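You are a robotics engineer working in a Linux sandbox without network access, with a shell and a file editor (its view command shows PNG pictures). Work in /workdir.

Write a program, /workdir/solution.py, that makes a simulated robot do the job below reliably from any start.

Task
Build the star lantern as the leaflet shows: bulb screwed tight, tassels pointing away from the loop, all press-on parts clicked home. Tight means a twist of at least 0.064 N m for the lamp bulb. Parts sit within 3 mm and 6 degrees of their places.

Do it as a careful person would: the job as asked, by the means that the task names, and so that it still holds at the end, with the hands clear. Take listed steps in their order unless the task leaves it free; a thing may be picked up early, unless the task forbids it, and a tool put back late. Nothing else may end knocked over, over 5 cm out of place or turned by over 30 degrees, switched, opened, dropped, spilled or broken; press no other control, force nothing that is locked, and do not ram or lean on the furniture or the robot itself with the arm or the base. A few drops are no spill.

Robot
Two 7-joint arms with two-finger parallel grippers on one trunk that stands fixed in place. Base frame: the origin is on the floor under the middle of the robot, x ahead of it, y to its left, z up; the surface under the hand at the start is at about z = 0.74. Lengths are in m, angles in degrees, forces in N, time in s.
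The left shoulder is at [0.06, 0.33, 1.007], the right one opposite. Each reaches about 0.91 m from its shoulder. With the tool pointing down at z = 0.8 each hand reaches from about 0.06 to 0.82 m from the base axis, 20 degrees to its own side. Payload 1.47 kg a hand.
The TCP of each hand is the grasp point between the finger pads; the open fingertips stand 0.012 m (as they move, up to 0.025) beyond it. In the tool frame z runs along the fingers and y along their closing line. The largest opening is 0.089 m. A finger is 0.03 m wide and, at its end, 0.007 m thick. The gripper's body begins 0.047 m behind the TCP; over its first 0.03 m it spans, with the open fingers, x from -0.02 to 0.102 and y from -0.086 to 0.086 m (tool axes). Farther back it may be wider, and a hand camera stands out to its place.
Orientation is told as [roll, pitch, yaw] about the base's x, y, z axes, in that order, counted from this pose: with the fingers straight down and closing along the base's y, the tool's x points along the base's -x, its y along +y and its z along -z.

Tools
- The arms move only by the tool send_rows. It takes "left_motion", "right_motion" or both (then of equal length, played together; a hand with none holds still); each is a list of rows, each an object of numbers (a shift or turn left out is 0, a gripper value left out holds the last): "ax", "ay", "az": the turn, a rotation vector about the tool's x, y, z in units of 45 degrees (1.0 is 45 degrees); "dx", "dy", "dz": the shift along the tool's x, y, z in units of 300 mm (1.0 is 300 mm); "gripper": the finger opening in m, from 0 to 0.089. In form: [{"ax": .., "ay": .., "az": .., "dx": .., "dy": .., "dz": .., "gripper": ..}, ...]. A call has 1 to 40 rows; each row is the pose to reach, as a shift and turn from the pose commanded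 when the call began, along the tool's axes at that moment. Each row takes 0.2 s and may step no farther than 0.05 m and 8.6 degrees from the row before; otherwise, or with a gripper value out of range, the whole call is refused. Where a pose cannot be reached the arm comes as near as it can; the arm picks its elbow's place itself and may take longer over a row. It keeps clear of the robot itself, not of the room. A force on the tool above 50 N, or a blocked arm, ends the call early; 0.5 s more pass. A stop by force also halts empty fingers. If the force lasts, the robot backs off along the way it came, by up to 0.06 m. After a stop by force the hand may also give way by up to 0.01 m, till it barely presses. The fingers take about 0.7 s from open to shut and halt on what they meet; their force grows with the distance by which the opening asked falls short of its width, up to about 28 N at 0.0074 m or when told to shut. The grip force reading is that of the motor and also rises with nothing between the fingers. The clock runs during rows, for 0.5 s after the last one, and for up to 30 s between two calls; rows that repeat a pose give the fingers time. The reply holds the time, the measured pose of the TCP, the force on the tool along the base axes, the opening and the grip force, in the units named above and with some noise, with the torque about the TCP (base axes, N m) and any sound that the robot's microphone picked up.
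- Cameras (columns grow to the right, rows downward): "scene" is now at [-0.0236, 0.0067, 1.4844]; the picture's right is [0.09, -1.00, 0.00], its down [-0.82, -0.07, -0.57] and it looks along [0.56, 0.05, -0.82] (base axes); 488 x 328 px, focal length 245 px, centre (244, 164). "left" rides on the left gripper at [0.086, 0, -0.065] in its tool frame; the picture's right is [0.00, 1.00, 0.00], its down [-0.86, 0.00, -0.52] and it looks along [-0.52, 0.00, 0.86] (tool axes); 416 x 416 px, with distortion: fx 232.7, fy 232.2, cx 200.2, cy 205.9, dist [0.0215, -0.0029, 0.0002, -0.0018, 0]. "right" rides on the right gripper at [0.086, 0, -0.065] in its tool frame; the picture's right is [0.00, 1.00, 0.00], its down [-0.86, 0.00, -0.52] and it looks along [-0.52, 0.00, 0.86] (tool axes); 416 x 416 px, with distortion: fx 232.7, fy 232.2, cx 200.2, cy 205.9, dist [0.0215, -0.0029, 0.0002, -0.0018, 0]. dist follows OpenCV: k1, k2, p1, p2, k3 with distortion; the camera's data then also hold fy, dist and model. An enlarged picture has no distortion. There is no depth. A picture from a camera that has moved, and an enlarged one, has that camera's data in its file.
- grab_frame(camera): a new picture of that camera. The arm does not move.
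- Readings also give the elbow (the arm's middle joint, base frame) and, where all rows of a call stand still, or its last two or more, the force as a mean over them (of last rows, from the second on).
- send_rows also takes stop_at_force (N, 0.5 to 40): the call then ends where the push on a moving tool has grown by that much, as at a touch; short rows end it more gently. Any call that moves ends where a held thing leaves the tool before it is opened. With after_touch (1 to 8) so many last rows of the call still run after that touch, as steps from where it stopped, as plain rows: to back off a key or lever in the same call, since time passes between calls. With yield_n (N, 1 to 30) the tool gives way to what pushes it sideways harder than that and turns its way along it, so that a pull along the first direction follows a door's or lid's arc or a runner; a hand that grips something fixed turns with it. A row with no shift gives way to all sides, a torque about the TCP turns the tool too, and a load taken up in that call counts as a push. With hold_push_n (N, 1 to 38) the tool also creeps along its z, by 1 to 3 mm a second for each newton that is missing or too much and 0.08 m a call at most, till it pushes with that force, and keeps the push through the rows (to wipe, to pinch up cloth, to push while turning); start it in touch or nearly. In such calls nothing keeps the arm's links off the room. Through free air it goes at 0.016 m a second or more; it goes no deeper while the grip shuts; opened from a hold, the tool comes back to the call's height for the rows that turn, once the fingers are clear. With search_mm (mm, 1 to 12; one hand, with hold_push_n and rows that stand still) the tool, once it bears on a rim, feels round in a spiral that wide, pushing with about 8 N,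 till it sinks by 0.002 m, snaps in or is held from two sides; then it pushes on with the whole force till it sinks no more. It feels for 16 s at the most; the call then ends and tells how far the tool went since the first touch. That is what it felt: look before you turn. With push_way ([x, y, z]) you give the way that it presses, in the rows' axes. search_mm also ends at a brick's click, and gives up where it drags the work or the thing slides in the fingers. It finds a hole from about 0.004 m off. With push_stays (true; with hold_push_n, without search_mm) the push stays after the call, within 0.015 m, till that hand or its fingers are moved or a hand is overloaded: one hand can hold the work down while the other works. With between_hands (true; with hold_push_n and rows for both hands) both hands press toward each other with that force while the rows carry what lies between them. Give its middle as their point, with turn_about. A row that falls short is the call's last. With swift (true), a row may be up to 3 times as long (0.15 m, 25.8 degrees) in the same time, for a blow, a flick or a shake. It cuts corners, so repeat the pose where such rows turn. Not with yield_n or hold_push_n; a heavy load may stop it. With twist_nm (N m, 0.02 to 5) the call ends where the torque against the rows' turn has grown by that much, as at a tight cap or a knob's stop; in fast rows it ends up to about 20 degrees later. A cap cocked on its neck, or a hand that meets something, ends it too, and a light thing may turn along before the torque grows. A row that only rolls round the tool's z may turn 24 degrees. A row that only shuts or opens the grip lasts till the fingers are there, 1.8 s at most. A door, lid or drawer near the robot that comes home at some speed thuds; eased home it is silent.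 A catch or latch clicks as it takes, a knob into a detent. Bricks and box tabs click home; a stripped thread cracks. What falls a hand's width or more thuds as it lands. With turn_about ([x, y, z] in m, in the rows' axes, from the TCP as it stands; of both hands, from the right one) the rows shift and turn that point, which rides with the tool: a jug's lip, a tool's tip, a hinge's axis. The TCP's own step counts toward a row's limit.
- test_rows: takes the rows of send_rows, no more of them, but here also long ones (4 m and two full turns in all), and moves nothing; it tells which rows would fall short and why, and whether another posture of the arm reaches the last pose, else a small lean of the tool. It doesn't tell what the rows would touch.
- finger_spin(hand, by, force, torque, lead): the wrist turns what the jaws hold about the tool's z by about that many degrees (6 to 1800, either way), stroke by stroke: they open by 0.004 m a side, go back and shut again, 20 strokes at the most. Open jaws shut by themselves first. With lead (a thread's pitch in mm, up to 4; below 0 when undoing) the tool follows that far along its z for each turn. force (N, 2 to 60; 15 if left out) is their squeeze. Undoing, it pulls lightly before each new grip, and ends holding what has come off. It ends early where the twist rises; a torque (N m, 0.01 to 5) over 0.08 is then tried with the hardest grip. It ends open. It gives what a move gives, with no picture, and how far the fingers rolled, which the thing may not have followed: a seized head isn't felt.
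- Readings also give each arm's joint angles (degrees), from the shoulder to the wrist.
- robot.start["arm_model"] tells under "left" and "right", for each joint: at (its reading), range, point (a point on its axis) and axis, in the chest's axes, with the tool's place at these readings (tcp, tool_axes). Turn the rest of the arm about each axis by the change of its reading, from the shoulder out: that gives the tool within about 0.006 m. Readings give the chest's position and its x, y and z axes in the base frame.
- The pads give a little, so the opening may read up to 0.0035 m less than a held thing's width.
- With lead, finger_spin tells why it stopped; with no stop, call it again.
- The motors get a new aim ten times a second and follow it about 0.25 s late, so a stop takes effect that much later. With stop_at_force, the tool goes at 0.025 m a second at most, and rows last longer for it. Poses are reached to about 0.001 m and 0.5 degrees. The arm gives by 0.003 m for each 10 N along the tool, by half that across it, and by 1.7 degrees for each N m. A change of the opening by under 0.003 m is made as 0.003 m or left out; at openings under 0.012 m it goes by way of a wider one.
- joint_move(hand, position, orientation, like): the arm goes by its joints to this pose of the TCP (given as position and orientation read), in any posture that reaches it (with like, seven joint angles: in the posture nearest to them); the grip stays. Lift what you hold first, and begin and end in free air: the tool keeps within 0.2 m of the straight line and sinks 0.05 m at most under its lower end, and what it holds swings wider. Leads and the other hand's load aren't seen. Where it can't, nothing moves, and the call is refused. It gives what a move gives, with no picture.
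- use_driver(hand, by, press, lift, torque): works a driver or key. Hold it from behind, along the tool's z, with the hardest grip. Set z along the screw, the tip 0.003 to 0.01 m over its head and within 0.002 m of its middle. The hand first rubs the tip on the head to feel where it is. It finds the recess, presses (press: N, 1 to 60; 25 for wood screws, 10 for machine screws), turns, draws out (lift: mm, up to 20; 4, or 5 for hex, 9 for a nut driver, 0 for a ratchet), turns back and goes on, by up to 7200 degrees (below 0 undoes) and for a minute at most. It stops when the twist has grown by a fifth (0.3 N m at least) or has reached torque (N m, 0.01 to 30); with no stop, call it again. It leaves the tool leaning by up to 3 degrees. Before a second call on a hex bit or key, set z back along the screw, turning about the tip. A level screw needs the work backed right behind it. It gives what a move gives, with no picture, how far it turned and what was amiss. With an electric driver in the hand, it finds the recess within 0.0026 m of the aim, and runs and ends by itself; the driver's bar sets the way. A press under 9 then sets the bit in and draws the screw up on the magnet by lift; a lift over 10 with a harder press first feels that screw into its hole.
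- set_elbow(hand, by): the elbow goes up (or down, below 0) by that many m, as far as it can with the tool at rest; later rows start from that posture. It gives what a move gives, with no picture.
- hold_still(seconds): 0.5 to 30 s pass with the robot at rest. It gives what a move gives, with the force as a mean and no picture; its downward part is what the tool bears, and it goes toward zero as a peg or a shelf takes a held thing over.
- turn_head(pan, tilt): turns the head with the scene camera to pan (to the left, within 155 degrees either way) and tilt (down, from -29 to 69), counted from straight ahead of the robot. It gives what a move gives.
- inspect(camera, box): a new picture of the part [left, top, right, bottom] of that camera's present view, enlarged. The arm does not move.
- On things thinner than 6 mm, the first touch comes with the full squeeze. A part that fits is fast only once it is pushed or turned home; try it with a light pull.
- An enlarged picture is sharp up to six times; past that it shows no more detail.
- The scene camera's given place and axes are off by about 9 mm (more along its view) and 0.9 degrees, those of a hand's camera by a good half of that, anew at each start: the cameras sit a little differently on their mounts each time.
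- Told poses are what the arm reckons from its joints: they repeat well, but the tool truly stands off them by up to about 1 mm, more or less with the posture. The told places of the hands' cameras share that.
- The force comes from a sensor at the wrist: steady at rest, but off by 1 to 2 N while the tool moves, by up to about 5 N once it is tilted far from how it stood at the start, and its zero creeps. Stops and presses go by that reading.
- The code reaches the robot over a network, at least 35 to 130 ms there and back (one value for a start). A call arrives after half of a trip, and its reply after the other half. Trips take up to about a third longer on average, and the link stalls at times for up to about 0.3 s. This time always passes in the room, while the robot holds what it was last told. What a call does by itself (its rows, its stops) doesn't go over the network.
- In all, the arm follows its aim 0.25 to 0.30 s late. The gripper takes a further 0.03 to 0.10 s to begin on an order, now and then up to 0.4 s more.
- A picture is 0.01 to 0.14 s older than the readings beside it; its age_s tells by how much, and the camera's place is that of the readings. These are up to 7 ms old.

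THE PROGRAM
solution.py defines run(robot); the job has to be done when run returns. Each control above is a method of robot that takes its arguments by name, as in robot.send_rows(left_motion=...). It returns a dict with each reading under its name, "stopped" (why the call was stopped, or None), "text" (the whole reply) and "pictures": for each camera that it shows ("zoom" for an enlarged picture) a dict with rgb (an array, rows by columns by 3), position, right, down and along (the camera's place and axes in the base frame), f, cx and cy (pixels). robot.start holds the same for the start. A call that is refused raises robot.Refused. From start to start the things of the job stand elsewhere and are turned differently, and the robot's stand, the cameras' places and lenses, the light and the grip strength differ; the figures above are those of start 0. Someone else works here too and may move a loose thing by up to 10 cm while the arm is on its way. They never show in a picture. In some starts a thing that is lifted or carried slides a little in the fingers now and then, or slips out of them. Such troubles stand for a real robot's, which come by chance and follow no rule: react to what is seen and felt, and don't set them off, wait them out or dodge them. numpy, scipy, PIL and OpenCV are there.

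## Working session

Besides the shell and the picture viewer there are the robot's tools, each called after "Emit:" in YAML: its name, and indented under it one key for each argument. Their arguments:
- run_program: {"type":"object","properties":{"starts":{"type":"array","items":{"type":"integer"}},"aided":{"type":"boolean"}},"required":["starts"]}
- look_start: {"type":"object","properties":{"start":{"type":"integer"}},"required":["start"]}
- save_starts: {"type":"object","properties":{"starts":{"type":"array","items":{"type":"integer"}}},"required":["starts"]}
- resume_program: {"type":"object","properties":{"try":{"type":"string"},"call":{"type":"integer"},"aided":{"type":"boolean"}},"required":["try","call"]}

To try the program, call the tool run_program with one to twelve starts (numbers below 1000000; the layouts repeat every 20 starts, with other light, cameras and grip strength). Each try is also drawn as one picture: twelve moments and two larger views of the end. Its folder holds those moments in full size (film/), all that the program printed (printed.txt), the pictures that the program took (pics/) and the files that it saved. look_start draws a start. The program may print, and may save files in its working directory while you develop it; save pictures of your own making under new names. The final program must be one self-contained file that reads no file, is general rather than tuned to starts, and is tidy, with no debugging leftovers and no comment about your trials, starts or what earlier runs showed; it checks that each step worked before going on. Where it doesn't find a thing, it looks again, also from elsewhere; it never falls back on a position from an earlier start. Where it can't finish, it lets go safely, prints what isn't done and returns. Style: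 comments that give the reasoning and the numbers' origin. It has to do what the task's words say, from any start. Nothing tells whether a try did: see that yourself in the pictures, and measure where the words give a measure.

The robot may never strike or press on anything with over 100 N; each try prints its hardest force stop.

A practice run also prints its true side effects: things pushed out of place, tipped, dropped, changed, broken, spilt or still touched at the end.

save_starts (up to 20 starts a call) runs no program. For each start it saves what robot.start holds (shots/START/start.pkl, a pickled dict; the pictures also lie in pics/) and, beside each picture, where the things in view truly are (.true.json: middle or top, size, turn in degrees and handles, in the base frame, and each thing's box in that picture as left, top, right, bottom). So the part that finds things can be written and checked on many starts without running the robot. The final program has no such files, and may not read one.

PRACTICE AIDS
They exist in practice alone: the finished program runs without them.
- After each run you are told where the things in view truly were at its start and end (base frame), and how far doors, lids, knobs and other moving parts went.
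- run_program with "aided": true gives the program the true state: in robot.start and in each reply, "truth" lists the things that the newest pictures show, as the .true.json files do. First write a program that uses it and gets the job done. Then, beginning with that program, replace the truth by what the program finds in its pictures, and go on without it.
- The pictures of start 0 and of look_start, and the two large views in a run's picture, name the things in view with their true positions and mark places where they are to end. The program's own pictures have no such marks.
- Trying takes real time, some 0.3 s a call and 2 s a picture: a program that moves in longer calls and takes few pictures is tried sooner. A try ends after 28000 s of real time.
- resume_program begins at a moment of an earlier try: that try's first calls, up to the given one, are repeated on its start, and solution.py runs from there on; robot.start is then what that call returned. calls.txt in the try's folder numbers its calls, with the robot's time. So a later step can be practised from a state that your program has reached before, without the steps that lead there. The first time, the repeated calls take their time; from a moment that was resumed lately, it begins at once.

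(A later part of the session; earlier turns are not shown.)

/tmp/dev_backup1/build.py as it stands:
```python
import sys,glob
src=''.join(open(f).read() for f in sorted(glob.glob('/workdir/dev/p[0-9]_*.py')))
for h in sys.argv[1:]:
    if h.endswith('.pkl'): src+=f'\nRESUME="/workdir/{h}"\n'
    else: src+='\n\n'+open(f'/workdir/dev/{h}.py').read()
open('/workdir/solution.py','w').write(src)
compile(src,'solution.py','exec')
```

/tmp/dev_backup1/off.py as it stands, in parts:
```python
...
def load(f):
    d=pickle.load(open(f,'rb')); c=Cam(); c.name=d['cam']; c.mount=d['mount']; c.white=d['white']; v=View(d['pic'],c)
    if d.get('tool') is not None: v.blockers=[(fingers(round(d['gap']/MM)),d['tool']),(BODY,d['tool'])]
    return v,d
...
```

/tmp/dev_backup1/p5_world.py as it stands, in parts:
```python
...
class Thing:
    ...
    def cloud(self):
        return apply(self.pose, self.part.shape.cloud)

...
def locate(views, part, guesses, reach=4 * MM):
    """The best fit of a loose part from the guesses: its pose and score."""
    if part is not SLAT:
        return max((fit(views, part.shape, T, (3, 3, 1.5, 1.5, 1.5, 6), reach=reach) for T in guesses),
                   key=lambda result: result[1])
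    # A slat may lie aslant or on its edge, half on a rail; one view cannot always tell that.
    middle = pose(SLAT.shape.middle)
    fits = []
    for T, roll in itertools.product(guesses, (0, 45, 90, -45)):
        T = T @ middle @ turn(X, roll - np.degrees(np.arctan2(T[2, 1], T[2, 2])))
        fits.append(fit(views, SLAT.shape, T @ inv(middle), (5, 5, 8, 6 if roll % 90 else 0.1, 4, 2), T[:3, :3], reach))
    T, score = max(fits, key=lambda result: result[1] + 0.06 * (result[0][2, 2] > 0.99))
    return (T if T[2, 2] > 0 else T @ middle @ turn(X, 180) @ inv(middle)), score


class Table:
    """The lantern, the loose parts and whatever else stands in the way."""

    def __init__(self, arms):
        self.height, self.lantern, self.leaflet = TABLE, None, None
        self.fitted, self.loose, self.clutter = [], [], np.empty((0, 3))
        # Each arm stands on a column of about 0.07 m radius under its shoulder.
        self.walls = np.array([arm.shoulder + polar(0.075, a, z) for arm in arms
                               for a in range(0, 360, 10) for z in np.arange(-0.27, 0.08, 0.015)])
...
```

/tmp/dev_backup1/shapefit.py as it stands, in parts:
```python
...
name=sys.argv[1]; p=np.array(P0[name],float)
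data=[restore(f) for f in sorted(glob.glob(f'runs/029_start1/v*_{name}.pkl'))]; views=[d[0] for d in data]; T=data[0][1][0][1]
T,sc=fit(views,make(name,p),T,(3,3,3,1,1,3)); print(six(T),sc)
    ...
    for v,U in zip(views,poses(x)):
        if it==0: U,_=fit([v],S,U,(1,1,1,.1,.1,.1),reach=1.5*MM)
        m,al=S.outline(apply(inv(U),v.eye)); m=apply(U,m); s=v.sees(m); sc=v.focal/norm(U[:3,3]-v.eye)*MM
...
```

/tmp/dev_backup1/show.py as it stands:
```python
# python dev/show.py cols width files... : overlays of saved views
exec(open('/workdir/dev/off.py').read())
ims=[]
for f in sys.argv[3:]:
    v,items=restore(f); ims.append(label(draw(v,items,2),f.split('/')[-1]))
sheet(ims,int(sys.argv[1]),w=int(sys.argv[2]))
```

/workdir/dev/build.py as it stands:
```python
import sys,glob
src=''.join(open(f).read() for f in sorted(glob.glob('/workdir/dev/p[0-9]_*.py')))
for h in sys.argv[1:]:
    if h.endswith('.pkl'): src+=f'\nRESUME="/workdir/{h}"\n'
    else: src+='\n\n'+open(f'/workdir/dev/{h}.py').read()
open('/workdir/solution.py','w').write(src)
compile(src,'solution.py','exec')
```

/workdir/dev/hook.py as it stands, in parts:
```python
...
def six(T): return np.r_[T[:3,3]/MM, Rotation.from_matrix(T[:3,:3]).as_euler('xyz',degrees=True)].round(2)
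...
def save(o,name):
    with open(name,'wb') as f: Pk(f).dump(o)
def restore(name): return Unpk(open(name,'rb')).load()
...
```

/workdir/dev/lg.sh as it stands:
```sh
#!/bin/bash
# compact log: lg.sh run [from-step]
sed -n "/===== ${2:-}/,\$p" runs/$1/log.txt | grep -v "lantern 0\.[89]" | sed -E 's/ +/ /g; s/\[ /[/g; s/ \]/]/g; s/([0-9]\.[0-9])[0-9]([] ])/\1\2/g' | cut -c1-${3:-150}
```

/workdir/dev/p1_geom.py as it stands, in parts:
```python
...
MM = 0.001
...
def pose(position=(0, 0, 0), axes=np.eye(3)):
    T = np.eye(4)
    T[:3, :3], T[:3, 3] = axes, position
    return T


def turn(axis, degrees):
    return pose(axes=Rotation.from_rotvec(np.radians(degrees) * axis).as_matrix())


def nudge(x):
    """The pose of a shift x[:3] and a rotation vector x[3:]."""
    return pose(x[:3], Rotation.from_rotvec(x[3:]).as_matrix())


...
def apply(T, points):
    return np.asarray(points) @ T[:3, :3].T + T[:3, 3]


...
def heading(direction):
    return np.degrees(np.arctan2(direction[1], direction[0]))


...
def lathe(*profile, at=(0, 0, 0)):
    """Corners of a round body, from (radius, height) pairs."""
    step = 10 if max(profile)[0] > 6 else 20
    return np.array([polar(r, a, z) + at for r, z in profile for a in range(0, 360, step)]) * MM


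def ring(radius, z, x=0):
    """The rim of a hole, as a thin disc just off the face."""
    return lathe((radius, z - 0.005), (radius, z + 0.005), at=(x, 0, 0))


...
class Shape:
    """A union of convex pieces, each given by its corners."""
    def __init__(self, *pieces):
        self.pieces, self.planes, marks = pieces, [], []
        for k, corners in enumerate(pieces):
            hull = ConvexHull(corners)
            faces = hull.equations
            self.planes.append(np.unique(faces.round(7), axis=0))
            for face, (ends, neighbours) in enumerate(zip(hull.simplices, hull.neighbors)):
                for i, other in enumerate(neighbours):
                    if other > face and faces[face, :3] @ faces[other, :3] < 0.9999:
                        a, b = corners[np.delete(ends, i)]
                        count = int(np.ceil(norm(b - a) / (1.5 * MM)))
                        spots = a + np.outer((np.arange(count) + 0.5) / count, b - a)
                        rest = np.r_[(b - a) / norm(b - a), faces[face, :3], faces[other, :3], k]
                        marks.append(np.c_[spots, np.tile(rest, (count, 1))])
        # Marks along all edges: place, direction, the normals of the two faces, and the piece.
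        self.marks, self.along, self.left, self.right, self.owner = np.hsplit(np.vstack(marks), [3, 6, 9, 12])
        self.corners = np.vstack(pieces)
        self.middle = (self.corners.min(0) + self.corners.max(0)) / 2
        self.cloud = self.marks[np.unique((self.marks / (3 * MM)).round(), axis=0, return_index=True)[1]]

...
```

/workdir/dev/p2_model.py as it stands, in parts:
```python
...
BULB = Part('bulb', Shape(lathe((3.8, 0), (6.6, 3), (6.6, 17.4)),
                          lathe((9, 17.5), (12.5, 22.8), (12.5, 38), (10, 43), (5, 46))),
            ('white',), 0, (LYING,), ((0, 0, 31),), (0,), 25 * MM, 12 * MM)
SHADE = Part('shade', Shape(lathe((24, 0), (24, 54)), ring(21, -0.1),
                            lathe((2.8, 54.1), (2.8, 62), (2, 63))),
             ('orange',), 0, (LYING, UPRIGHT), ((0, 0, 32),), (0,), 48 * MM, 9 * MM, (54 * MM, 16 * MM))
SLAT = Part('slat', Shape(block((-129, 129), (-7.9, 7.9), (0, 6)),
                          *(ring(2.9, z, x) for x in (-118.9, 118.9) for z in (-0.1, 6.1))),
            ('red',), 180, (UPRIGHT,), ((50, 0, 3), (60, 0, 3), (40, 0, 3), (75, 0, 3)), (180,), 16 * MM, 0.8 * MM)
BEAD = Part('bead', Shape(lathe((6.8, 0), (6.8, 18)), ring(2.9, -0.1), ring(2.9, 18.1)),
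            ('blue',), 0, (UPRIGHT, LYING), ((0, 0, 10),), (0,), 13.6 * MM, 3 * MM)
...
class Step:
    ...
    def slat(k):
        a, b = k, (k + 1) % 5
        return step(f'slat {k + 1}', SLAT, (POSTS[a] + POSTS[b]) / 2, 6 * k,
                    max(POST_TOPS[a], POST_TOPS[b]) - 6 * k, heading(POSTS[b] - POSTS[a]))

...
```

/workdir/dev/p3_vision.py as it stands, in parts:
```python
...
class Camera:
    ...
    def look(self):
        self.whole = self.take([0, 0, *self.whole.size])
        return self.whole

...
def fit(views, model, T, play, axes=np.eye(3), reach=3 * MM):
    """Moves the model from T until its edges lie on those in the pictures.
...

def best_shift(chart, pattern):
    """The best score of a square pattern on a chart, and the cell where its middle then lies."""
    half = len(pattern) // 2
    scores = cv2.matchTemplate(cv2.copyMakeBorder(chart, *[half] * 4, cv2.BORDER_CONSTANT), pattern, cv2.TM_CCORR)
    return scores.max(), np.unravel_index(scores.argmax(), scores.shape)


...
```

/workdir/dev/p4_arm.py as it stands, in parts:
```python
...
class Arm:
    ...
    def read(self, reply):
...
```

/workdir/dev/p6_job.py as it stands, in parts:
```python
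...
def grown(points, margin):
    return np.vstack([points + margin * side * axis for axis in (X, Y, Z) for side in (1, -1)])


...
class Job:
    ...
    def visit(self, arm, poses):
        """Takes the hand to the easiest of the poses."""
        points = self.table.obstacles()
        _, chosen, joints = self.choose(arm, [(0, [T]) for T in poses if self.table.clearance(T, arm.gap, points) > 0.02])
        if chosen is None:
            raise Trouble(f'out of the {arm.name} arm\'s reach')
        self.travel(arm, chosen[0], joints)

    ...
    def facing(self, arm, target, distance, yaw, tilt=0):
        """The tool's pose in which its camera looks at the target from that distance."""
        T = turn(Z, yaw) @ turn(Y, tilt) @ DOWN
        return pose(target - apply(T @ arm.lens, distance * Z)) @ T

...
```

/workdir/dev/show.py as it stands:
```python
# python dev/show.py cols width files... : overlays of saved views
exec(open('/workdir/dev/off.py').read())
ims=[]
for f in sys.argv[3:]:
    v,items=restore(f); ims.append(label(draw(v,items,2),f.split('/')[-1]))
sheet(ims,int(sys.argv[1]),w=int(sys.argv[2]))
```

```bash
cd /workdir; dev/lg.sh 030_start2 "slat 1" | grep -v lower
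```

```text
[121 236s] ===== slat 1 real 209
[121 236s] plan slat 1 left cost 4.5 at [455.5 241.3 748.8 -0.0 1.3 1.] grip [75. 0. 25.7 0. 0. 180.] tilt 1 cpu 0.8
[128 246s] TROUBLE the slat lies otherwise than it seemed take 0.4 0.3 0.41
[133 250s] ===== slat 1 real 221
[133 250s] plan slat 1 left cost 1.3 at [444.5 236.6 766.3 21.9 2.9 1.5] grip [50. 0. 25.7 0. 0. 180.] tilt 22 cpu 0.4
[135 255s] plan slat 1 left cost 4.6 at [460.4 243.6 736.2 -0. 1.8 0.5] grip [75. 0. 25.7 0. 0. 180.] tilt 2 cpu 0.7
[148 273s] held 0.8 n=1 change [-2.0 -0.7 0.3 0.2 0.6 0.0] gap 0.016
[152 277s] held 0.8 n=1 change [0.6 0.8 0.7 0.1 -0. 0.0] gap 0.016
[157 287s] check slat 1 0.8 [-0.1 -0.4 0.0 0.0 0.1 -0.3]
[157 287s] ===== slat 2 real 252
[157 287s] plan slat 2 left cost 2.5 at [424.5 316.5 751.1 -0.0 3.5 3.9] grip [47.1 0. 29.1 0. -16. 180.] tilt 20 cpu 0.8
[162 294s] gathered [('slat', [423.0, 469.0, 753.0])] missing []
[170 305s] held 0.8 n=1 change [-0.0 0.4 -0.6 0.2 0.1 -0.2] gap 0.016
[175 313s] check slat 2 0.8 [0.4 -0.2 0.5 0.0 -0.2 -0.1]
[175 313s] ===== slat 3 real 275
[175 313s] plan slat 3 left cost 0.5 at [439.5 364.6 753.5 0.0 1.7 -179.6] grip [-53.4 0. 27.7 0. -8. -0.] tilt 6 cpu 0.2
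[178 316s] plan slat 3 left cost 5.2 at [436.4 366.1 753.1 -18.6 -2.9 -178.8] grip [43.4 -0. 27.7 0. -8. 180.] tilt 19 cpu 0.7
[180 321s] plan slat 3 left cost 1.1 at [437.9 365.2 755.1 0.0 1.8 -179.5] grip [-53.4 0. 27.7 0. -8. -0.] tilt 6 cpu 0.4
[182 326s] plan slat 3 left cost 5.1 at [436.0 365.8 752.5 -18.4 -3.4 -178.6] grip [78.4 -0. 27.7 0. -8. 180.] tilt 19 cpu 0.6
[184 331s] plan slat 3 left cost 1.1 at [438.7 365.5 756.4 0.0 2.4 -179.4] grip [-53.4 0. 27.7 0. -8. -0.] tilt 6 cpu 0.4
[186 336s] TROUBLE the slat did not stay put approach 0.4 0.6 0.88
[190 339s] ===== slat 3 real 296
[190 339s] plan slat 3 left cost 5.8 at [437.5 368.2 748.8 -0. -2.3 -178.7] grip [63.4 -0. 27.7 0. -8. 180.] tilt 6 cpu 0.8
[192 344s] plan slat 3 left cost 5.6 at [439.1 366.7 752.4 -18.1 2.9 179.2] grip [-78.4 0. 27.7 0. -8. -0.] tilt 19 cpu 0.6
[194 349s] plan slat 3 left cost 0.4 at [436.4 365. 755.2 0.0 -2.1 179.9] grip [-50. 0. 25.7 0. 0. -0.] tilt 2 cpu 0.1
[200 357s] TROUBLE the fingers met something beside the slat take 0.4 0.2 0.56
[205 361s] ===== slat 3 real 315
[205 361s] plan slat 3 left cost 4.4 at [439.5 367.6 749.9 0.0 0.1 -180.] grip [-78.4 0. 27.7 0. -8. -0.] tilt 8 cpu 0.7
[217 378s] held 0.7 n=1 change [1.9 -0.2 0.1 1.0 -0.5 0.0] gap 0.016
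[222 386s] check slat 3 0.8 [-0.0 -0.6 -0.0 0.0 0.0 -0.1]
[222 386s] ===== slat 4 real 341
[222 386s] plan slat 4 left cost 4.8 at [434.9 419.3 750.4 -0.0 -0.7 179.3] grip [-37.1 0. 29.1 0. -16. -0.] tilt 17 cpu 0.9
[225 390s] plan slat 4 left cost 3.2 at [431.2 470.1 748.4 -0.0 -0.1 -179.7] grip [-47.1 0. 29.1 0. -16. -0.] tilt 16 cpu 0.5
[227 391s] plan slat 4 left cost 0.5 at [434.6 418.2 753.2 0.0 -1.5 178.9] grip [-50. 0. 25.7 0. 0. -0.] tilt 2 cpu 0.2
[240 406s] held 0.7 n=1 change [-0.4 -0.2 0.2 0.6 0.1 0.1] gap 0.016
[245 412s] check slat 4 0.5 [-0.1 0.6 9.9 -0.0 -0.0 0.1]
[245 412s] ===== bead real 365
[245 412s] plan bead right cost 3.0 at [624.4 -166.7 740.7 -0.0 0.7 0.7] grip [0.2 1. 32.2 -0. -24. 75.] tilt 24 cpu 0.8
[252 422s] TROUBLE the bead lies otherwise than it seemed take 0.9 0.9 0.10
[257 425s] gathered [('bead', [606.0, -231.0, 750.0])] missing []
[257 425s] ===== bead real 377
[257 425s] plan bead right cost 1.4 at [605.6 -231.5 740.9 0.0 0.3 0.0] grip [1.4 -2.4 29.9 0. -8. 120.] tilt 8 cpu 0.8
[269 446s] held 0.9 n=1 change [0.1 -0.0 1.1 0.2 0.7 -0.] gap 0.0133
[274 450s] held 0.9 n=1 change [0.0 -0.1 1.0 0.5 -0.0 -0.0] gap 0.0133
[279 454s] held 0.9 n=1 change [-0.1 -0.0 -0.2 0.3 0.0 -0.0] gap 0.0133
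[284 458s] held 0.9 n=1 change [0.1 0.1 0.1 -0.3 0.0 0.] gap 0.0133
[290 467s] check bead 0.7 [-0.0 0.3 1.1 -0.0 0.0 -0.2]
[290 467s] ===== slat 5 real 425
[290 467s] plan slat 5 left cost 5.0 at [433.8 473.4 746.1 -0.0 -1.4 -179.1] grip [40. 0. 25.7 0. 0. 180.] tilt 1 cpu 0.6
[297 482s] plan slat 5 left cost 5.7 at [432.6 471.3 744.2 -16.0 -0.5 -179.7] grip [-40. 0. 27.3 0. 0. -0.] tilt 16 cpu 0.4
[301 488s] TROUBLE the slat lies otherwise than it seemed take 0.4 0.4 0.47
[306 492s] ===== slat 5 real 443
[306 492s] plan slat 5 left cost 5.0 at [433.9 474.9 743.7 -0.0 -0.2 -179.8] grip [40. 0. 25.7 0. 0. 180.] tilt 0 cpu 0.5
[308 497s] plan slat 5 left cost 6.1 at [433.4 470.9 745.0 -15.6 0.2 -179.9] grip [-40. 0. 27.3 0. 0. -0.] tilt 16 cpu 0.4
[312 504s] TROUBLE the slat lies otherwise than it seemed take 0.4 0.4 0.54
[317 508s] ===== slat 5 real 455
[317 508s] plan slat 5 left cost 5.1 at [434.2 475.4 742.8 -0.0 -0.1 -179.9] grip [40. 0. 25.7 0. 0. 180.] tilt 0 cpu 0.5
[319 513s] plan slat 5 left cost 6.0 at [433.3 471.0 744.5 -15.6 -0.0 -179.9] grip [-40. 0. 28. 0. 0. -0.] tilt 16 cpu 0.4
[323 519s] TROUBLE the slat lies otherwise than it seemed take 0.4 0.4 0.47
[328 523s] ===== slat 5 real 467
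[328 523s] plan slat 5 left cost 4.0 at [432.2 475.1 743.3 -0.0 0.8 179.4] grip [-43.4 0. 27.7 0. -8. -0.] tilt 7 cpu 0.3
[330 527s] plan slat 5 left cost 5.1 at [432.5 471.6 744.1 -17.8 0.7 179.8] grip [-40. 0. 26.2 0. 0. -0.] tilt 18 cpu 0.3
[334 530s] TROUBLE the slat lies otherwise than it seemed take 0.3 0.3 0.42
[339 534s] TROUBLE gave up on the slat 5 build 0.8 0.9 0.92
[339 534s] Traceback (most recent call last):
 File "solution.py", line 1573, in run
 _run(SPY)
 ~~~~^^^^^
 File "solution.py", line 1459, in run
 job.build()
 ~~~~~~~~~^^
 File "solution.py", line 1453, in build
 raise Trouble(f'gave up on the {step.name}')
<run_path>.Trouble: gave up on the slat 5

[339 534s] FINAL bulb:[0,0,0] shade:[0,0,1] slat 1:[1,0,0]y0 slat 2:[0,1,0]y0 slat 3:[0,1,0]y0 slat 4:[6,7,18]y0t2 bead:[1,0,0] slat 5:[27,38,-12]y72 
[339 534s] end real 476
```

```bash
cd /workdir; grep -A14 "^\[227" runs/030_start2/log.txt | cut -c1-130 | tail -9; sed -n '/^24[0-5] /p' runs/030_start2/calls.log | cut -c1-170; python dev/show.py 4 450 runs/030_start2/v{128,186,200,301,334}_trouble.pkl runs/030_start2/v240_held.pkl runs/030_start2/v245_check.pkl runs/030_start1/v124_held.pkl
```

```text
[245 412s] check slat 4 0.59 [-0.1   0.63  9.92 -0.07 -0.08  0.19]
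[245 412s] ===== bead real 365
[245 412s] plan bead right cost 3.0 at [ 624.43 -166.79  740.74   -0.01    0.74    0.77] grip [  0.27   1.    32.27  -0.   -24.   
[252 422s] TROUBLE the bead lies otherwise than it seemed take 0.91 0.92 0.10
[257 425s] gathered [('bead', [606.0, -231.0, 750.0])] missing []
[257 425s] ===== bead real 377
[257 425s] plan bead right cost 1.4 at [ 605.6  -231.51  740.98    0.08    0.39    0.03] grip [  1.4   -2.42  29.9    0.    -8.   
[263 435s]   lower True short by [-0.03 -0.26 -0.12] F [-0.1 -0.1  0.2]
[269 446s] held 0.92 n=1 change [ 0.15 -0.01  1.1   0.2   0.75 -0.  ] gap 0.0133
241 407.0 send_rows left [408.3  33.4 821.3] [-0.2, 0.0, 54.1] F[0.8, 0.3, 0.2] T[-0.03, 0.12, -0.01] gap 0.016    
242 409.1 send_rows left [409.2  33.7 814.4] [-0.2, 0.0, 54.1] F[0.7, -0.1, 0.2] T[0.01, 0.11, -0.01] gap 0.016 4 stopped in row 8 (left hand): the force on the tool chan
243 410.1 send_rows left [409.   33.7 814.3] [-0.2, 0.0, 53.9] F[0.8, 0.1, 0.4] T[0.0, 0.11, -0.01] gap 0.0239    
244 411.5 send_rows left [408.   33.7 881.1] [-0.2, 0.1, 53.8] F[0.8, 0.0, 0.4] T[0.02, 0.12, 0.01] gap 0.0239    
```

View /workdir/pics/m.png

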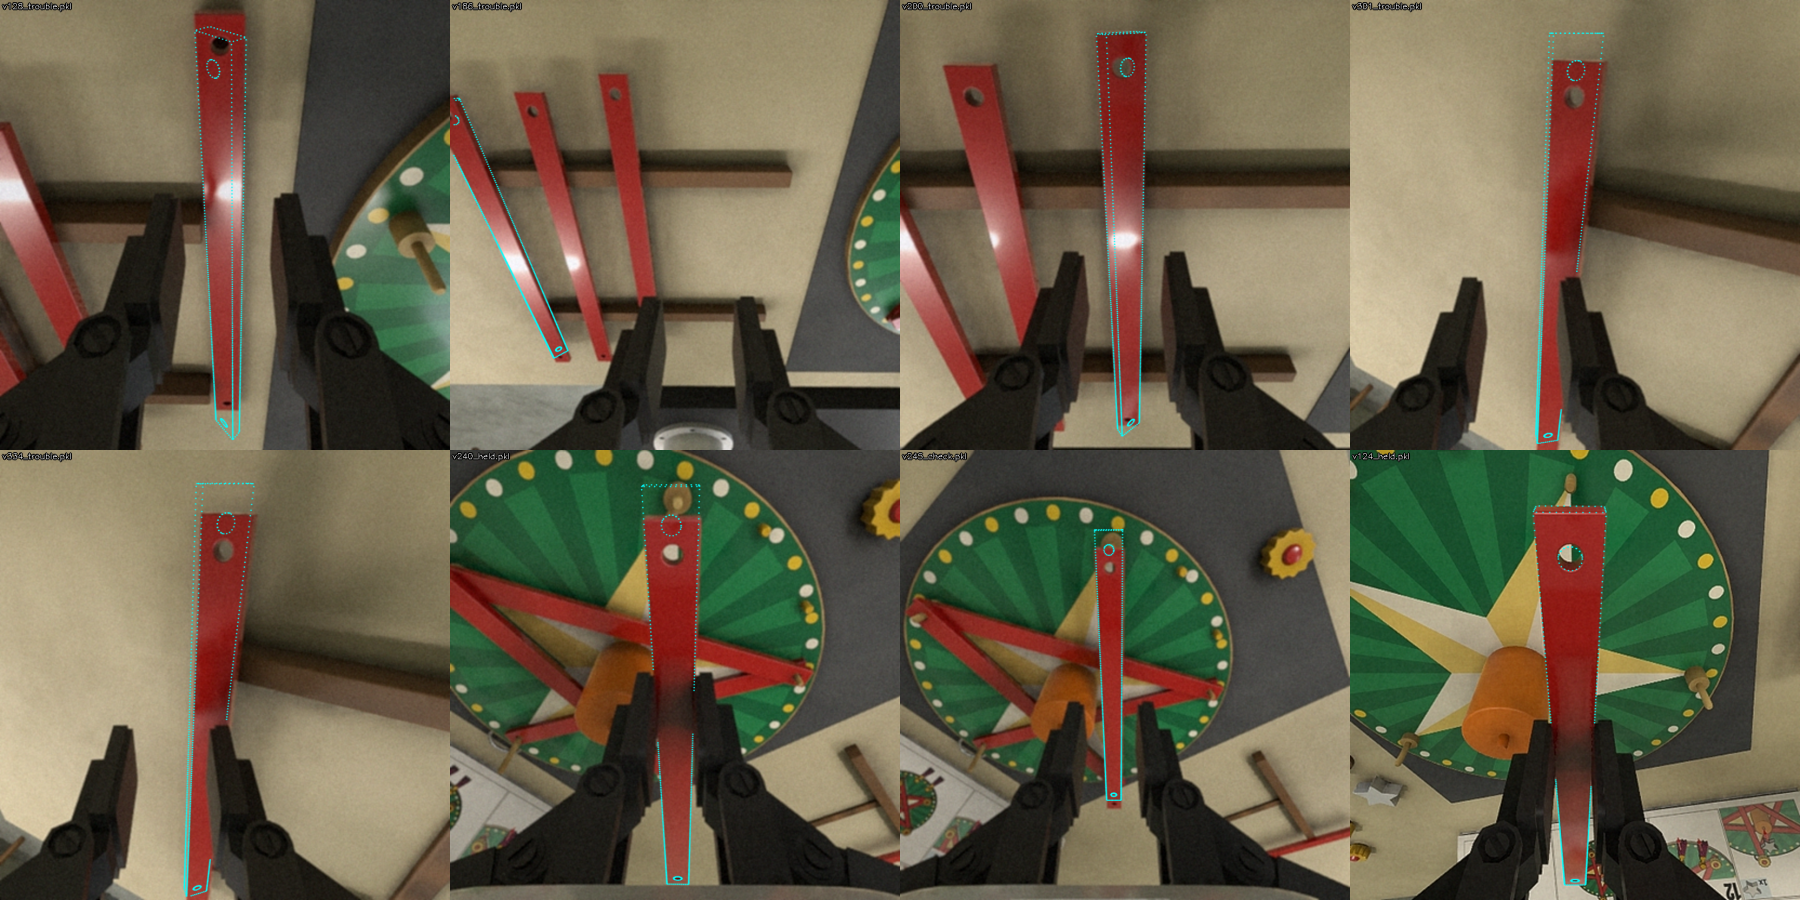

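```bash
cd /workdir; python - <<'E'
s=open('dev/p1_geom.py').read()
s=s.replace("self.pieces, self.planes, marks = pieces, [], []","self.pieces, self.planes, marks, cloud = pieces, [], [], []")
s=s.replace('''                        marks.append(np.c_[spots, np.tile(rest, (count, 1))])
''','''                        # Long edges get fewer marks, or they would outvote the ends of a slat.
                        marks.append(np.c_[spots, np.tile(rest, (count, 1))][::max(1, count // 25)])
                        cloud.extend(spots)
''')
s=s.replace("self.cloud = self.marks[np.unique((self.marks / (3 * MM)).round(), axis=0, return_index=True)[1]]","self.cloud = np.array(cloud)[np.unique(np.round(np.array(cloud) / (3 * MM)), axis=0, return_index=True)[1]]")
open('dev/p1_geom.py','w').write(s)
s=open('dev/p5_world.py').read()
a=s.index("    # A slat may lie aslant"); b=s.index("class Table:")
s=s[:a]+'''    # A slat may lie aslant or on its edge, and its ends may be farther off than the fit reaches.
    middle, best = pose(SLAT.shape.middle), (guesses[0], 0)
    starts = sorted(itertools.product((0, 8, -8), (0, 10, -10)), key=norm)
    for roll, (along, deeper), T in itertools.product((0, 90, 45, -45), starts, guesses):
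        T = T @ middle @ turn(X, roll - np.degrees(np.arctan2(T[2, 1], T[2, 2])))
        sight = (T[:3, 3] - views[0].eye) / norm(T[:3, 3] - views[0].eye)
        T = pose((deeper * sight + along * T[:3, 0]) * MM) @ T @ inv(middle)
        for span in (4 * MM, 2 * MM):
            T, score = fit(views, SLAT.shape, T, (4, 4, 4, 6 if roll % 90 else 0.1, 2, 2), T[:3, :3], span)
        best = max(best, (T, score), key=lambda result: result[1] + 0.04 * (result[0][2, 2] > 0.99))
        if best[1] > 0.78:
            break
    T, score = best
    return (T if T[2, 2] > 0 else T @ middle @ turn(X, 180) @ inv(middle)), score


'''+s[b:]
open('dev/p5_world.py','w').write(s)
E
cat > dev/t2.py <<'E'
exec(open('/workdir/dev/off.py').read())
rng=np.random.default_rng(0); ims=[]
for f in sorted(glob.glob('runs/022_start*/P*.pkl')):
    v,d=load(f); th=d['th']
    if th['name']!='star slat': continue
    T=pose(th['centre'])@turn(Z,th['yaw'])@pose(-SLAT.shape.middle); out=[]
    for k in range(3):
        t=time.time(); ray=T[:3,3]-v.eye; ray/=norm(ray)
        G=pose(ray*rng.uniform(-12,12)*MM+T[:3,0]*rng.uniform(-10,10)*MM+T[:3,1]*rng.uniform(-4,4)*MM)@T@turn(Z,rng.uniform(-1,1))
        U,sc=locate([v],SLAT,[G]); e=six(inv(T@pose(SLAT.shape.middle))@U@pose(SLAT.shape.middle)); out.append(f'{sc:.2f} {e.round().astype(int).tolist()} {time.time()-t:.1f}s')
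    print(f[9:],th['centre'][2],th['tilt'],*out)
E
python dev/t2.py | sed 's/, /,/g'
```

```text
start0/P38.pkl 0.757 0 0.92 [-5,0,-4,0,-1,0] 0.0s 0.89 [-3,0,-4,0,0,0] 0.0s 0.89 [-1,0,-2,0,0,0] 0.0s
start1/P39.pkl 0.757 0 0.96 [-6,1,-4,0,-1,0] 0.0s 0.97 [-3,1,-2,0,0,0] 0.0s 0.94 [0,1,3,0,-1,0] 0.0s
start1/P41.pkl 0.755 5 0.96 [2,0,-1,0,-4,1] 0.0s 0.97 [0,0,-2,0,-4,0] 0.0s 0.97 [1,0,-1,0,-4,0] 0.1s
start2/P39.pkl 0.743 0 0.94 [-4,0,-2,0,-2,0] 0.0s 0.94 [-6,0,-3,0,-2,0] 0.0s 0.86 [2,0,0,0,0,0] 0.0s
start3/P40.pkl 0.757 0 0.86 [1,1,-1,0,1,0] 0.1s 0.93 [-9,0,-5,0,-2,0] 0.0s 0.87 [1,1,-1,0,0,0] 0.0s
start3/P42.pkl 0.755 41 0.78 [-2,0,-8,0,0,1] 0.1s 0.79 [-1,0,-8,0,0,1] 0.1s 0.78 [-2,0,-8,0,-1,1] 0.1s
start4/P39.pkl 0.757 0 0.82 [3,0,-1,0,2,0] 0.0s 0.88 [-2,0,-4,0,1,0] 0.0s 0.92 [-5,0,-4,0,0,0] 0.0s
start5/P40.pkl 0.752 4 0.93 [-7,0,0,0,1,0] 0.0s 0.84 [-4,0,6,0,-1,0] 0.0s 0.81 [4,0,9,0,2,0] 0.0s
start5/P42.pkl 0.743 0 0.84 [4,0,7,0,-2,0] 0.0s 0.97 [-3,0,-1,0,-1,0] 0.0s 0.97 [-1,0,0,0,-1,0] 0.0s
start6/P39.pkl 0.752 4 0.84 [4,0,12,0,1,0] 0.0s 0.94 [-7,0,-1,0,2,0] 0.0s 0.85 [-14,0,-3,0,1,0] 0.0s
start7/P40.pkl 0.757 0 0.95 [0,1,1,0,-1,0] 0.0s 0.95 [1,1,1,0,0,0] 0.0s 0.94 [2,1,3,0,-1,0] 0.0s
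start7/P42.pkl 0.743 0 0.95 [-4,1,-2,0,-1,0] 0.0s 0.95 [-6,1,-3,0,-1,0] 0.0s 0.95 [-3,1,-1,0,-1,0] 0.0s
start8/P39.pkl 0.755 5 0.83 [4,0,10,0,2,0] 0.1s 0.80 [7,-1,13,0,2,0] 0.1s 0.84 [4,0,9,0,2,0] 0.0s
start8/P41.pkl 0.743 0 0.95 [-9,1,-5,0,-2,0] 0.0s 0.95 [-4,1,-1,0,-1,0] 0.0s 0.95 [-7,1,-4,0,-1,0] 0.0s
start9/P40.pkl 0.757 0 0.95 [-4,0,-6,0,-1,0] 0.0s 0.94 [-2,0,-1,0,-1,0] 0.0s 0.95 [-3,0,-3,0,-1,0] 0.0s
start9/P42.pkl 0.748 90 0.97 [-7,0,-10,90,0,0] 0.2s 0.97 [-7,0,-8,90,0,0] 0.2s 0.96 [-1,0,-4,90,0,0] 0.2s
```

```bash
cd /workdir; sed -i 's/if best\[1\] > 0.78:/if best[1] > 0.82:/' dev/p5_world.py; cat > dev/t2.py <<'E'
exec(open('/workdir/dev/off.py').read())
for f in sorted(glob.glob('runs/030_start*/v*_held.pkl')+glob.glob('runs/030_start*/v*_check.pkl')):
    v,((m,T),)=restore(f)
    if m is not SLAT.shape: continue
    tool=v.blockers[0][1]; out=[]
    for dx in (0,-8,8,-4):
        U=T@pose([dx*MM,0,0])
        U,_=fit([v],m,U,(1.5,1.5,1,2,3,2),tool[:3,:3],4*MM); U,sc=fit([v],m,U,(1,1,.7,1,1,1),tool[:3,:3],1.5*MM)
        e=six(inv(T)@U); out.append(f'{sc:.2f} {e[[0,2,4]].round(1).tolist()}')
    print(f[9:],*out)
E
python dev/t2.py | sed 's/, /,/g'
cat > dev/e2.py <<'E'
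def _run(robot):
    job=Job(robot); t=job.table; arm=job.right
    for part in (BEAD,SHADE,BULB):
        thing=[x for x in t.loose if x.part is part][0]
        c=thing.middle; out=heading(c-arm.shoulder); n=0
        for a,l,d in ((60,0,.17),(120,-25,.2),(180,25,.15),(240,-20,.2),(300,0,.17),(180,-28,.22),(90,25,.15),(270,-28,.22)):
            try: job.visit(arm,[job.facing(arm,c,d+0.03*(part is SHADE),out+a,l)])
            except Trouble: continue
            v=arm.look(grown(thing.cloud,0.008)); save((v,[(part.shape,thing.pose)]),f'v{SPY.n:03d}_{part.name}.pkl')
E
ls runs/030_start1/job*; python dev/build.py hook e2 runs/030_start1/$(ls runs/030_start1 | grep job | head -1)
```

```text
start1/v124_held.pkl 0.90 [-0.0,-0.0,0.0] 0.66 [-6.9,-0.6,-0.6] 0.67 [7.1,0.8,0.5] 0.69 [-3.2,-0.2,-0.3]
start1/v145_held.pkl 0.54 [-0.2,0.0,0.2] 0.56 [-7.7,-0.0,-0.1] 0.55 [7.2,0.1,0.1] 0.56 [-3.6,0.0,-0.2]
start1/v149_held.pkl 0.58 [1.5,0.1,0.0] 0.61 [-7.3,-0.0,-0.4] 0.54 [7.2,0.0,-0.0] 0.55 [-4.1,0.1,0.3]
start1/v153_held.pkl 0.49 [0.8,-0.0,0.0] 0.60 [-6.8,0.0,-0.2] 0.54 [7.6,-0.0,0.1] 0.53 [-3.4,0.1,0.1]
start1/v157_held.pkl 0.86 [2.3,0.2,-0.0] 0.56 [-7.5,-0.0,0.0] 0.57 [7.4,0.2,0.3] 0.52 [-4.9,-0.2,-0.1]
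start1/v161_held.pkl 0.88 [2.5,0.1,-0.2] 0.63 [-6.8,0.1,-0.1] 0.56 [7.8,0.0,0.1] 0.56 [-4.7,-0.3,-0.2]
start1/v165_held.pkl 0.55 [0.9,0.1,0.2] 0.62 [-7.0,-0.1,-0.2] 0.54 [7.1,-0.2,-0.4] 0.52 [-5.0,0.1,0.1]
start1/v169_held.pkl 0.88 [2.0,-0.0,-0.3] 0.56 [-7.8,0.1,0.2] 0.55 [7.8,0.0,-0.0] 0.57 [-4.6,0.0,0.2]
start1/v173_held.pkl 0.89 [0.2,-0.1,-0.4] 0.55 [-7.4,-0.0,0.1] 0.52 [7.1,-0.0,0.1] 0.52 [-3.8,-0.1,-0.1]
start2/v148_held.pkl 0.80 [0.3,0.2,-0.3] 0.55 [-6.9,-0.0,-0.2] 0.54 [7.4,0.0,-0.0] 0.68 [-2.4,-0.0,0.2]
start2/v152_held.pkl 0.78 [-0.1,0.0,0.1] 0.52 [-8.0,0.1,-0.1] 0.52 [7.9,0.0,-0.2] 0.68 [-2.0,0.1,-0.2]
start2/v157_check.pkl 0.83 [-0.1,0.2,0.1] 0.55 [-7.2,0.2,-0.3] 0.63 [8.1,0.2,-1.3] 0.72 [-3.1,0.4,-0.7]
start2/v170_held.pkl 0.79 [-0.3,-0.5,0.2] 0.60 [-7.2,-0.8,-0.5] 0.64 [7.4,0.6,0.6] 0.62 [-3.1,-0.2,-0.3]
start2/v175_check.pkl 0.82 [0.0,-0.3,0.1] 0.66 [-6.3,-0.3,-1.5] 0.68 [7.0,0.8,1.4] 0.68 [-2.8,-0.1,-0.7]
start2/v217_held.pkl 0.66 [0.7,0.2,-0.7] 0.57 [-6.3,0.7,-1.3] 0.67 [7.3,-0.1,-0.0] 0.60 [-2.2,1.2,-0.6]
start2/v222_check.pkl 0.78 [0.0,-0.1,-0.0] 0.63 [-6.7,0.7,-1.2] 0.65 [8.2,0.1,-0.1] 0.64 [-3.6,0.1,-0.8]
start2/v240_held.pkl 0.64 [-0.0,0.1,-0.1] 0.65 [-6.9,-0.2,-1.5] 0.78 [8.2,0.6,-0.0] 0.61 [-3.9,-0.8,-1.2]
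start2/v245_check.pkl 0.49 [-1.3,0.1,0.8] 0.74 [-9.8,0.8,1.4] 0.50 [5.6,0.6,2.6] 0.44 [-4.1,-0.2,0.2]
runs/030_start1/job037.pkl
runs/030_start1/job068.pkl
runs/030_start1/job107.pkl
runs/030_start1/job132.pkl
```

```bash
cd /workdir; python - <<'E'
s=open('dev/p3_vision.py').read()
s=s.replace('''def best_shift(chart''','''def settle(views, shape, T, play, axes, kicks):
    """Fits a shape, and then again from each kick off the best fit, for as long as that does better.

    Kicks are (x, y, z, roll, pitch, yaw) along the axes, in mm and degrees. They get a fit out of a
    rut, such as a slat's long edges in place but not its ends.
    """
    def attempt(T, kick):
        pivot = pose(apply(T, shape.middle), axes)
        T = pivot @ nudge(np.r_[np.array(kick[:3]) * MM, np.radians(kick[3:])]) @ inv(pivot) @ T
        return fit(views, shape, fit(views, shape, T, play, axes, 4 * MM)[0], play, axes, 1.5 * MM)

    best, start = attempt(T, np.zeros(6)), None
    while best is not start and best[1] < 0.85:
        start = best
        for kick, side in itertools.product(kicks, (1, -1)):
            result = attempt(start[0], side * np.array(kick))
            if result[1] > best[1] + 0.03:
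                best = result
    return best


def best_shift(chart''')
open('dev/p3_vision.py','w').write(s)
E
cat > dev/t2.py <<'E'
exec(open('/workdir/dev/off.py').read())
K=[(x,0,0,0,0,0) for x in (2.5,5,7.5,10)]+[(0,0,4,0,0,0),(0,0,0,0,2,0),(0,0,0,0,4,0)]
for f in sorted(glob.glob('runs/030_start*/v*_held.pkl')+glob.glob('runs/030_start*/v*_check.pkl')):
    v,((m,T),)=restore(f)
    if m is not SLAT.shape: continue
    tool=v.blockers[0][1]; out=[]; t=time.time()
    for dx,dz,a in ((0,0,0),(-8,0,0),(8,3,0),(-4,0,4),(3,-5,-5)):
        U=T@pose([dx*MM,0,dz*MM])@turn(Y,a)
        U,sc=settle([v],m,U,(2,1.5,2,2,3,2),T[:3,:3],K)
        e=six(inv(T)@U); out.append(f'{sc:.2f} {e[[0,2,4]].round(1).tolist()}')
    print(f[9:],*out,f'{(time.time()-t)/5:.1f}s')
E
python dev/t2.py | sed 's/, /,/g';  python dev/build.py hook e2 runs/030_start1/job037.pkl
```

```text
start1/v124_held.pkl 0.91 [-0.0,-0.0,0.0] 0.90 [-0.0,-0.0,0.0] 0.80 [12.4,1.4,0.9] 0.90 [-0.0,-0.1,0.0] 0.90 [-0.0,-0.0,0.0] 0.4s
start1/v145_held.pkl 0.89 [3.9,0.2,-0.5] 0.89 [3.9,0.1,-0.5] 0.89 [3.9,0.2,-0.5] 0.89 [3.9,-0.0,-0.4] 0.89 [3.9,-0.0,-0.5] 0.4s
start1/v149_held.pkl 0.90 [3.7,-0.2,-0.5] 0.90 [3.7,-0.2,-0.5] 0.90 [3.7,-0.2,-0.5] 0.89 [3.7,0.1,-0.6] 0.86 [4.0,-0.9,-0.7] 0.4s
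start1/v153_held.pkl 0.87 [4.2,-0.0,-0.4] 0.87 [4.2,-0.0,-0.5] 0.87 [4.2,0.0,-0.5] 0.87 [4.2,-0.0,-0.4] 0.87 [4.2,0.2,-0.5] 0.4s
start1/v157_held.pkl 0.90 [2.6,-0.0,-0.4] 0.89 [2.6,-0.0,-0.4] 0.89 [2.6,-0.1,-0.4] 0.88 [2.6,-0.2,-0.3] 0.86 [3.1,-2.1,-0.6] 0.3s
start1/v161_held.pkl 0.90 [2.7,-0.1,-0.4] 0.90 [2.7,-0.1,-0.4] 0.90 [2.7,-0.1,-0.4] 0.90 [2.7,-0.1,-0.4] 0.90 [2.7,-0.1,-0.4] 0.3s
start1/v165_held.pkl 0.90 [3.1,-0.0,-0.4] 0.90 [3.1,0.0,-0.4] 0.90 [3.1,-0.0,-0.4] 0.90 [3.1,-0.1,-0.4] 0.90 [3.1,-0.0,-0.4] 0.4s
start1/v169_held.pkl 0.88 [2.0,-0.1,-0.3] 0.88 [2.0,-0.0,-0.4] 0.88 [2.0,-0.1,-0.4] 0.87 [2.0,1.1,-0.8] 0.88 [2.0,0.0,-0.4] 0.4s
start1/v173_held.pkl 0.88 [0.2,-0.1,-0.4] 0.88 [0.2,-0.1,-0.4] 0.89 [0.2,-0.1,-0.4] 0.88 [0.2,-0.2,-0.3] 0.88 [0.2,-0.0,-0.4] 0.3s
start2/v148_held.pkl 0.80 [0.3,0.4,-0.2] 0.79 [-1.0,-0.5,0.9] 0.79 [0.3,0.5,-0.2] 0.80 [-1.2,-0.4,1.1] 0.55 [4.7,1.9,-4.7] 0.6s
start2/v152_held.pkl 0.78 [-0.1,-0.0,0.1] 0.78 [-0.1,0.1,0.1] 0.78 [-0.1,0.1,0.1] 0.79 [-2.0,-0.8,1.9] 0.78 [-0.1,0.2,0.2] 0.6s
start2/v157_check.pkl 0.83 [-0.3,0.6,0.2] 0.83 [-0.6,1.4,0.5] 0.83 [-0.6,1.3,0.5] 0.83 [-1.3,3.1,1.1] 0.80 [2.8,-6.5,-2.3] 0.8s
start2/v170_held.pkl 0.80 [-0.4,-0.6,0.2] 0.80 [-0.4,-0.7,0.3] 0.79 [-0.3,-0.5,0.2] 0.82 [-1.1,-1.8,0.7] 0.79 [-0.4,-0.7,0.3] 0.7s
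start2/v175_check.pkl 0.82 [-0.1,-0.7,0.2] 0.82 [-0.0,-0.6,0.2] 0.79 [12.6,4.0,1.3] 0.82 [-0.2,-1.2,0.4] 0.82 [-0.1,-0.8,0.3] 0.9s
start2/v217_held.pkl 0.78 [3.2,0.7,-0.2] 0.78 [3.2,0.7,-0.2] 0.78 [3.2,0.7,-0.2] 0.79 [3.1,0.8,-0.2] 0.52 [-10.1,-4.2,-4.5] 0.8s
start2/v222_check.pkl 0.77 [0.2,-0.3,-0.1] 0.77 [0.1,-0.1,-0.0] 0.77 [0.5,2.2,1.2] 0.77 [-1.1,4.6,1.9] 0.79 [4.4,-7.2,-2.3] 0.9s
start2/v240_held.pkl 0.83 [8.1,-0.9,0.9] 0.69 [-6.4,-0.2,-1.4] 0.82 [8.1,-1.0,0.9] 0.80 [7.5,-0.1,1.2] 0.65 [-6.8,-2.4,-2.5] 0.5s
start2/v245_check.pkl 0.83 [-8.5,5.7,-0.5] 0.83 [-8.5,5.7,-0.4] 0.73 [6.3,11.3,0.9] 0.82 [-8.6,5.3,-0.3] 0.65 [-5.8,-2.5,-7.0] 1.3s
```

Emit:
resume_program:
  try: "runs/030_start1"
  call: 37
  aided: true

```text
start 1: the program ran to its end; ended at 141 s after 53 calls; force stops 0; side effects: none; picture: runs/031_start1/film.png
truly, at the start (base frame, m): lantern back middle [0.529, -0.05, 0.766], turned -90.0 degrees; star slat middle [0.451, 0.169, 0.757], turned -9.0 degrees; star slat middle [0.483, 0.221, 0.757], turned 0.0 degrees; star slat middle [0.487, 0.265, 0.757], turned 0.0 degrees; star slat middle [0.479, 0.309, 0.757], turned 0.0 degrees; star slat middle [0.525, 0.374, 0.755], turned -9.0 degrees; spacer bead middle [0.617, -0.377, 0.749], turned 21.0 degrees; rosette middle [0.332, -0.092, 0.75], turned -45.0 degrees; rosette middle [0.496, -0.351, 0.748], turned -74.0 degrees; rosette middle [0.754, -0.41, 0.748], turned -163.0 degrees; rosette middle [0.685, -0.373, 0.748], turned 86.0 degrees; rosette middle [0.63, -0.464, 0.748], turned 83.0 degrees; lamp bulb middle [0.519, -0.264, 0.752], turned -97.0 degrees; lamp shade middle [0.473, -0.498, 0.764], turned 152.0 degrees; centre star middle [0.629, -0.263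, 0.747], turned -79.0 degrees; tassel middle [0.313, -0.306, 0.749], turned 160.0 degrees
truly, at the end (base frame, m): lantern back middle [0.529, -0.05, 0.766], turned -90.0 degrees; star slat middle [0.451, 0.169, 0.757], turned -9.0 degrees; star slat middle [0.483, 0.221, 0.757], turned 0.0 degrees; star slat middle [0.487, 0.265, 0.757], turned 0.0 degrees; star slat middle [0.479, 0.309, 0.757], turned 0.0 degrees; star slat middle [0.525, 0.374, 0.755], turned -9.0 degrees; spacer bead middle [0.617, -0.377, 0.749], turned 21.0 degrees; rosette middle [0.332, -0.092, 0.75], turned -45.0 degrees; rosette middle [0.496, -0.351, 0.748], turned -74.0 degrees; rosette middle [0.754, -0.41, 0.748], turned -163.0 degrees; rosette middle [0.685, -0.373, 0.748], turned 86.0 degrees; rosette middle [0.63, -0.464, 0.748], turned 83.0 degrees; lamp bulb middle [0.519, -0.264, 0.752], turned -97.0 degrees; lamp shade middle [0.473, -0.498, 0.764], turned 152.0 degrees; centre star middle [0.629, -0.263, 0.747], turned -79.0 degrees; tassel middle [0.313, -0.306, 0.749], turned 160.0 degrees
```

```bash
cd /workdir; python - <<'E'
s=open('dev/shapefit.py').read()
s=s.replace("P0={","""    if name=='bead': return Shape(lathe((p[0]-p[3],0),(p[0],p[3]),(p[0],p[1]-p[3]),(p[0]-p[3],p[1])),ring(p[2],p[1]+.1))
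    if name=='shade': return Shape(lathe((p[0],0),(p[0],p[1])),ring(p[2],-.1),lathe((p[3],p[1]+.1),(p[3],p[4]-1),(p[5],p[4])))
    if name=='bulb': return Shape(lathe((p[0],0),(p[1],p[2]),(p[1],p[3])),lathe((p[4],p[3]+.1),(p[5],p[6]),(p[5],p[7]),(p[8],p[9]),(p[10],p[11])))
P0={'bead':[6.8,18,2.9,0.2],'shade':[24,54,21,2.8,63,2],'bulb':[3.8,6.6,3,17.4,9,12.5,22.8,38,10,43,5,46],""")
s=s.replace("runs/029_start1","runs/031_start1").replace("if it==0: U,_=","if it<3: U,_=")
open('dev/shapefit.py','w').write(s)
E
(python dev/shapefit.py bead; python dev/shapefit.py bulb) > /tmp/a.txt & python dev/shapefit.py shade | tail -4; wait; grep -v "^\[ *[0-9.]* *-[0-9]" /tmp/a.txt | sed -n '4,7p;11,14p'; python - <<'E'
from PIL import Image
ims=[Image.open(f'/workdir/pics/fit_{n}.png') for n in ('bead','shade','bulb')]
M=Image.new('RGB',(1600,1200))
for k,i in enumerate(ims): M.paste(i.crop((0,0,1800,450)).resize((1600,400)),(0,400*k))
M.save('/workdir/pics/m.png')
E
```

```text
[24.05 54.44 20.94  2.86 62.88  2.31] [ 502.18 -512.37  763.33  -81.76   89.78   70.14] 0.060394429598153956
[[ 0.05  0.72  0.18 -0.29  0.3  -0.24  0.3  -0.27]
 [-0.44  0.18 -0.59  0.09 -0.69  0.29 -0.2   0.79]
 [ 0.97  0.02  0.58 -0.71 -0.19 -0.72  0.26 -0.22]]
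[ 7.13 18.54  2.9   0.17] [ 618.18 -377.17  739.35   -0.01   -0.04   -8.8 ] 0.11900517927869675
[[ 0.27  0.48 -0.05 -0.13 -0.   -0.56]
 [-0.08  0.6  -0.45  0.18 -0.12 -0.13]
 [ 0.03  0.07  0.36  0.14  0.2  -0.8 ]]
[ 4.05  6.77  3.12 17.52  9.17 12.57 23.02 38.07  9.55 44.05  8.19 45.23] [ 518.04 -286.19  751.86   84.05   88.2   167.44] 0.036367171288557223
[[ 0.43  0.37 -0.41  0.05  0.1  -0.53]
 [-0.33  0.47  0.24 -0.34 -0.   -0.04]
 [ 0.41 -0.16 -0.09  0.23 -0.11 -0.28]]
```

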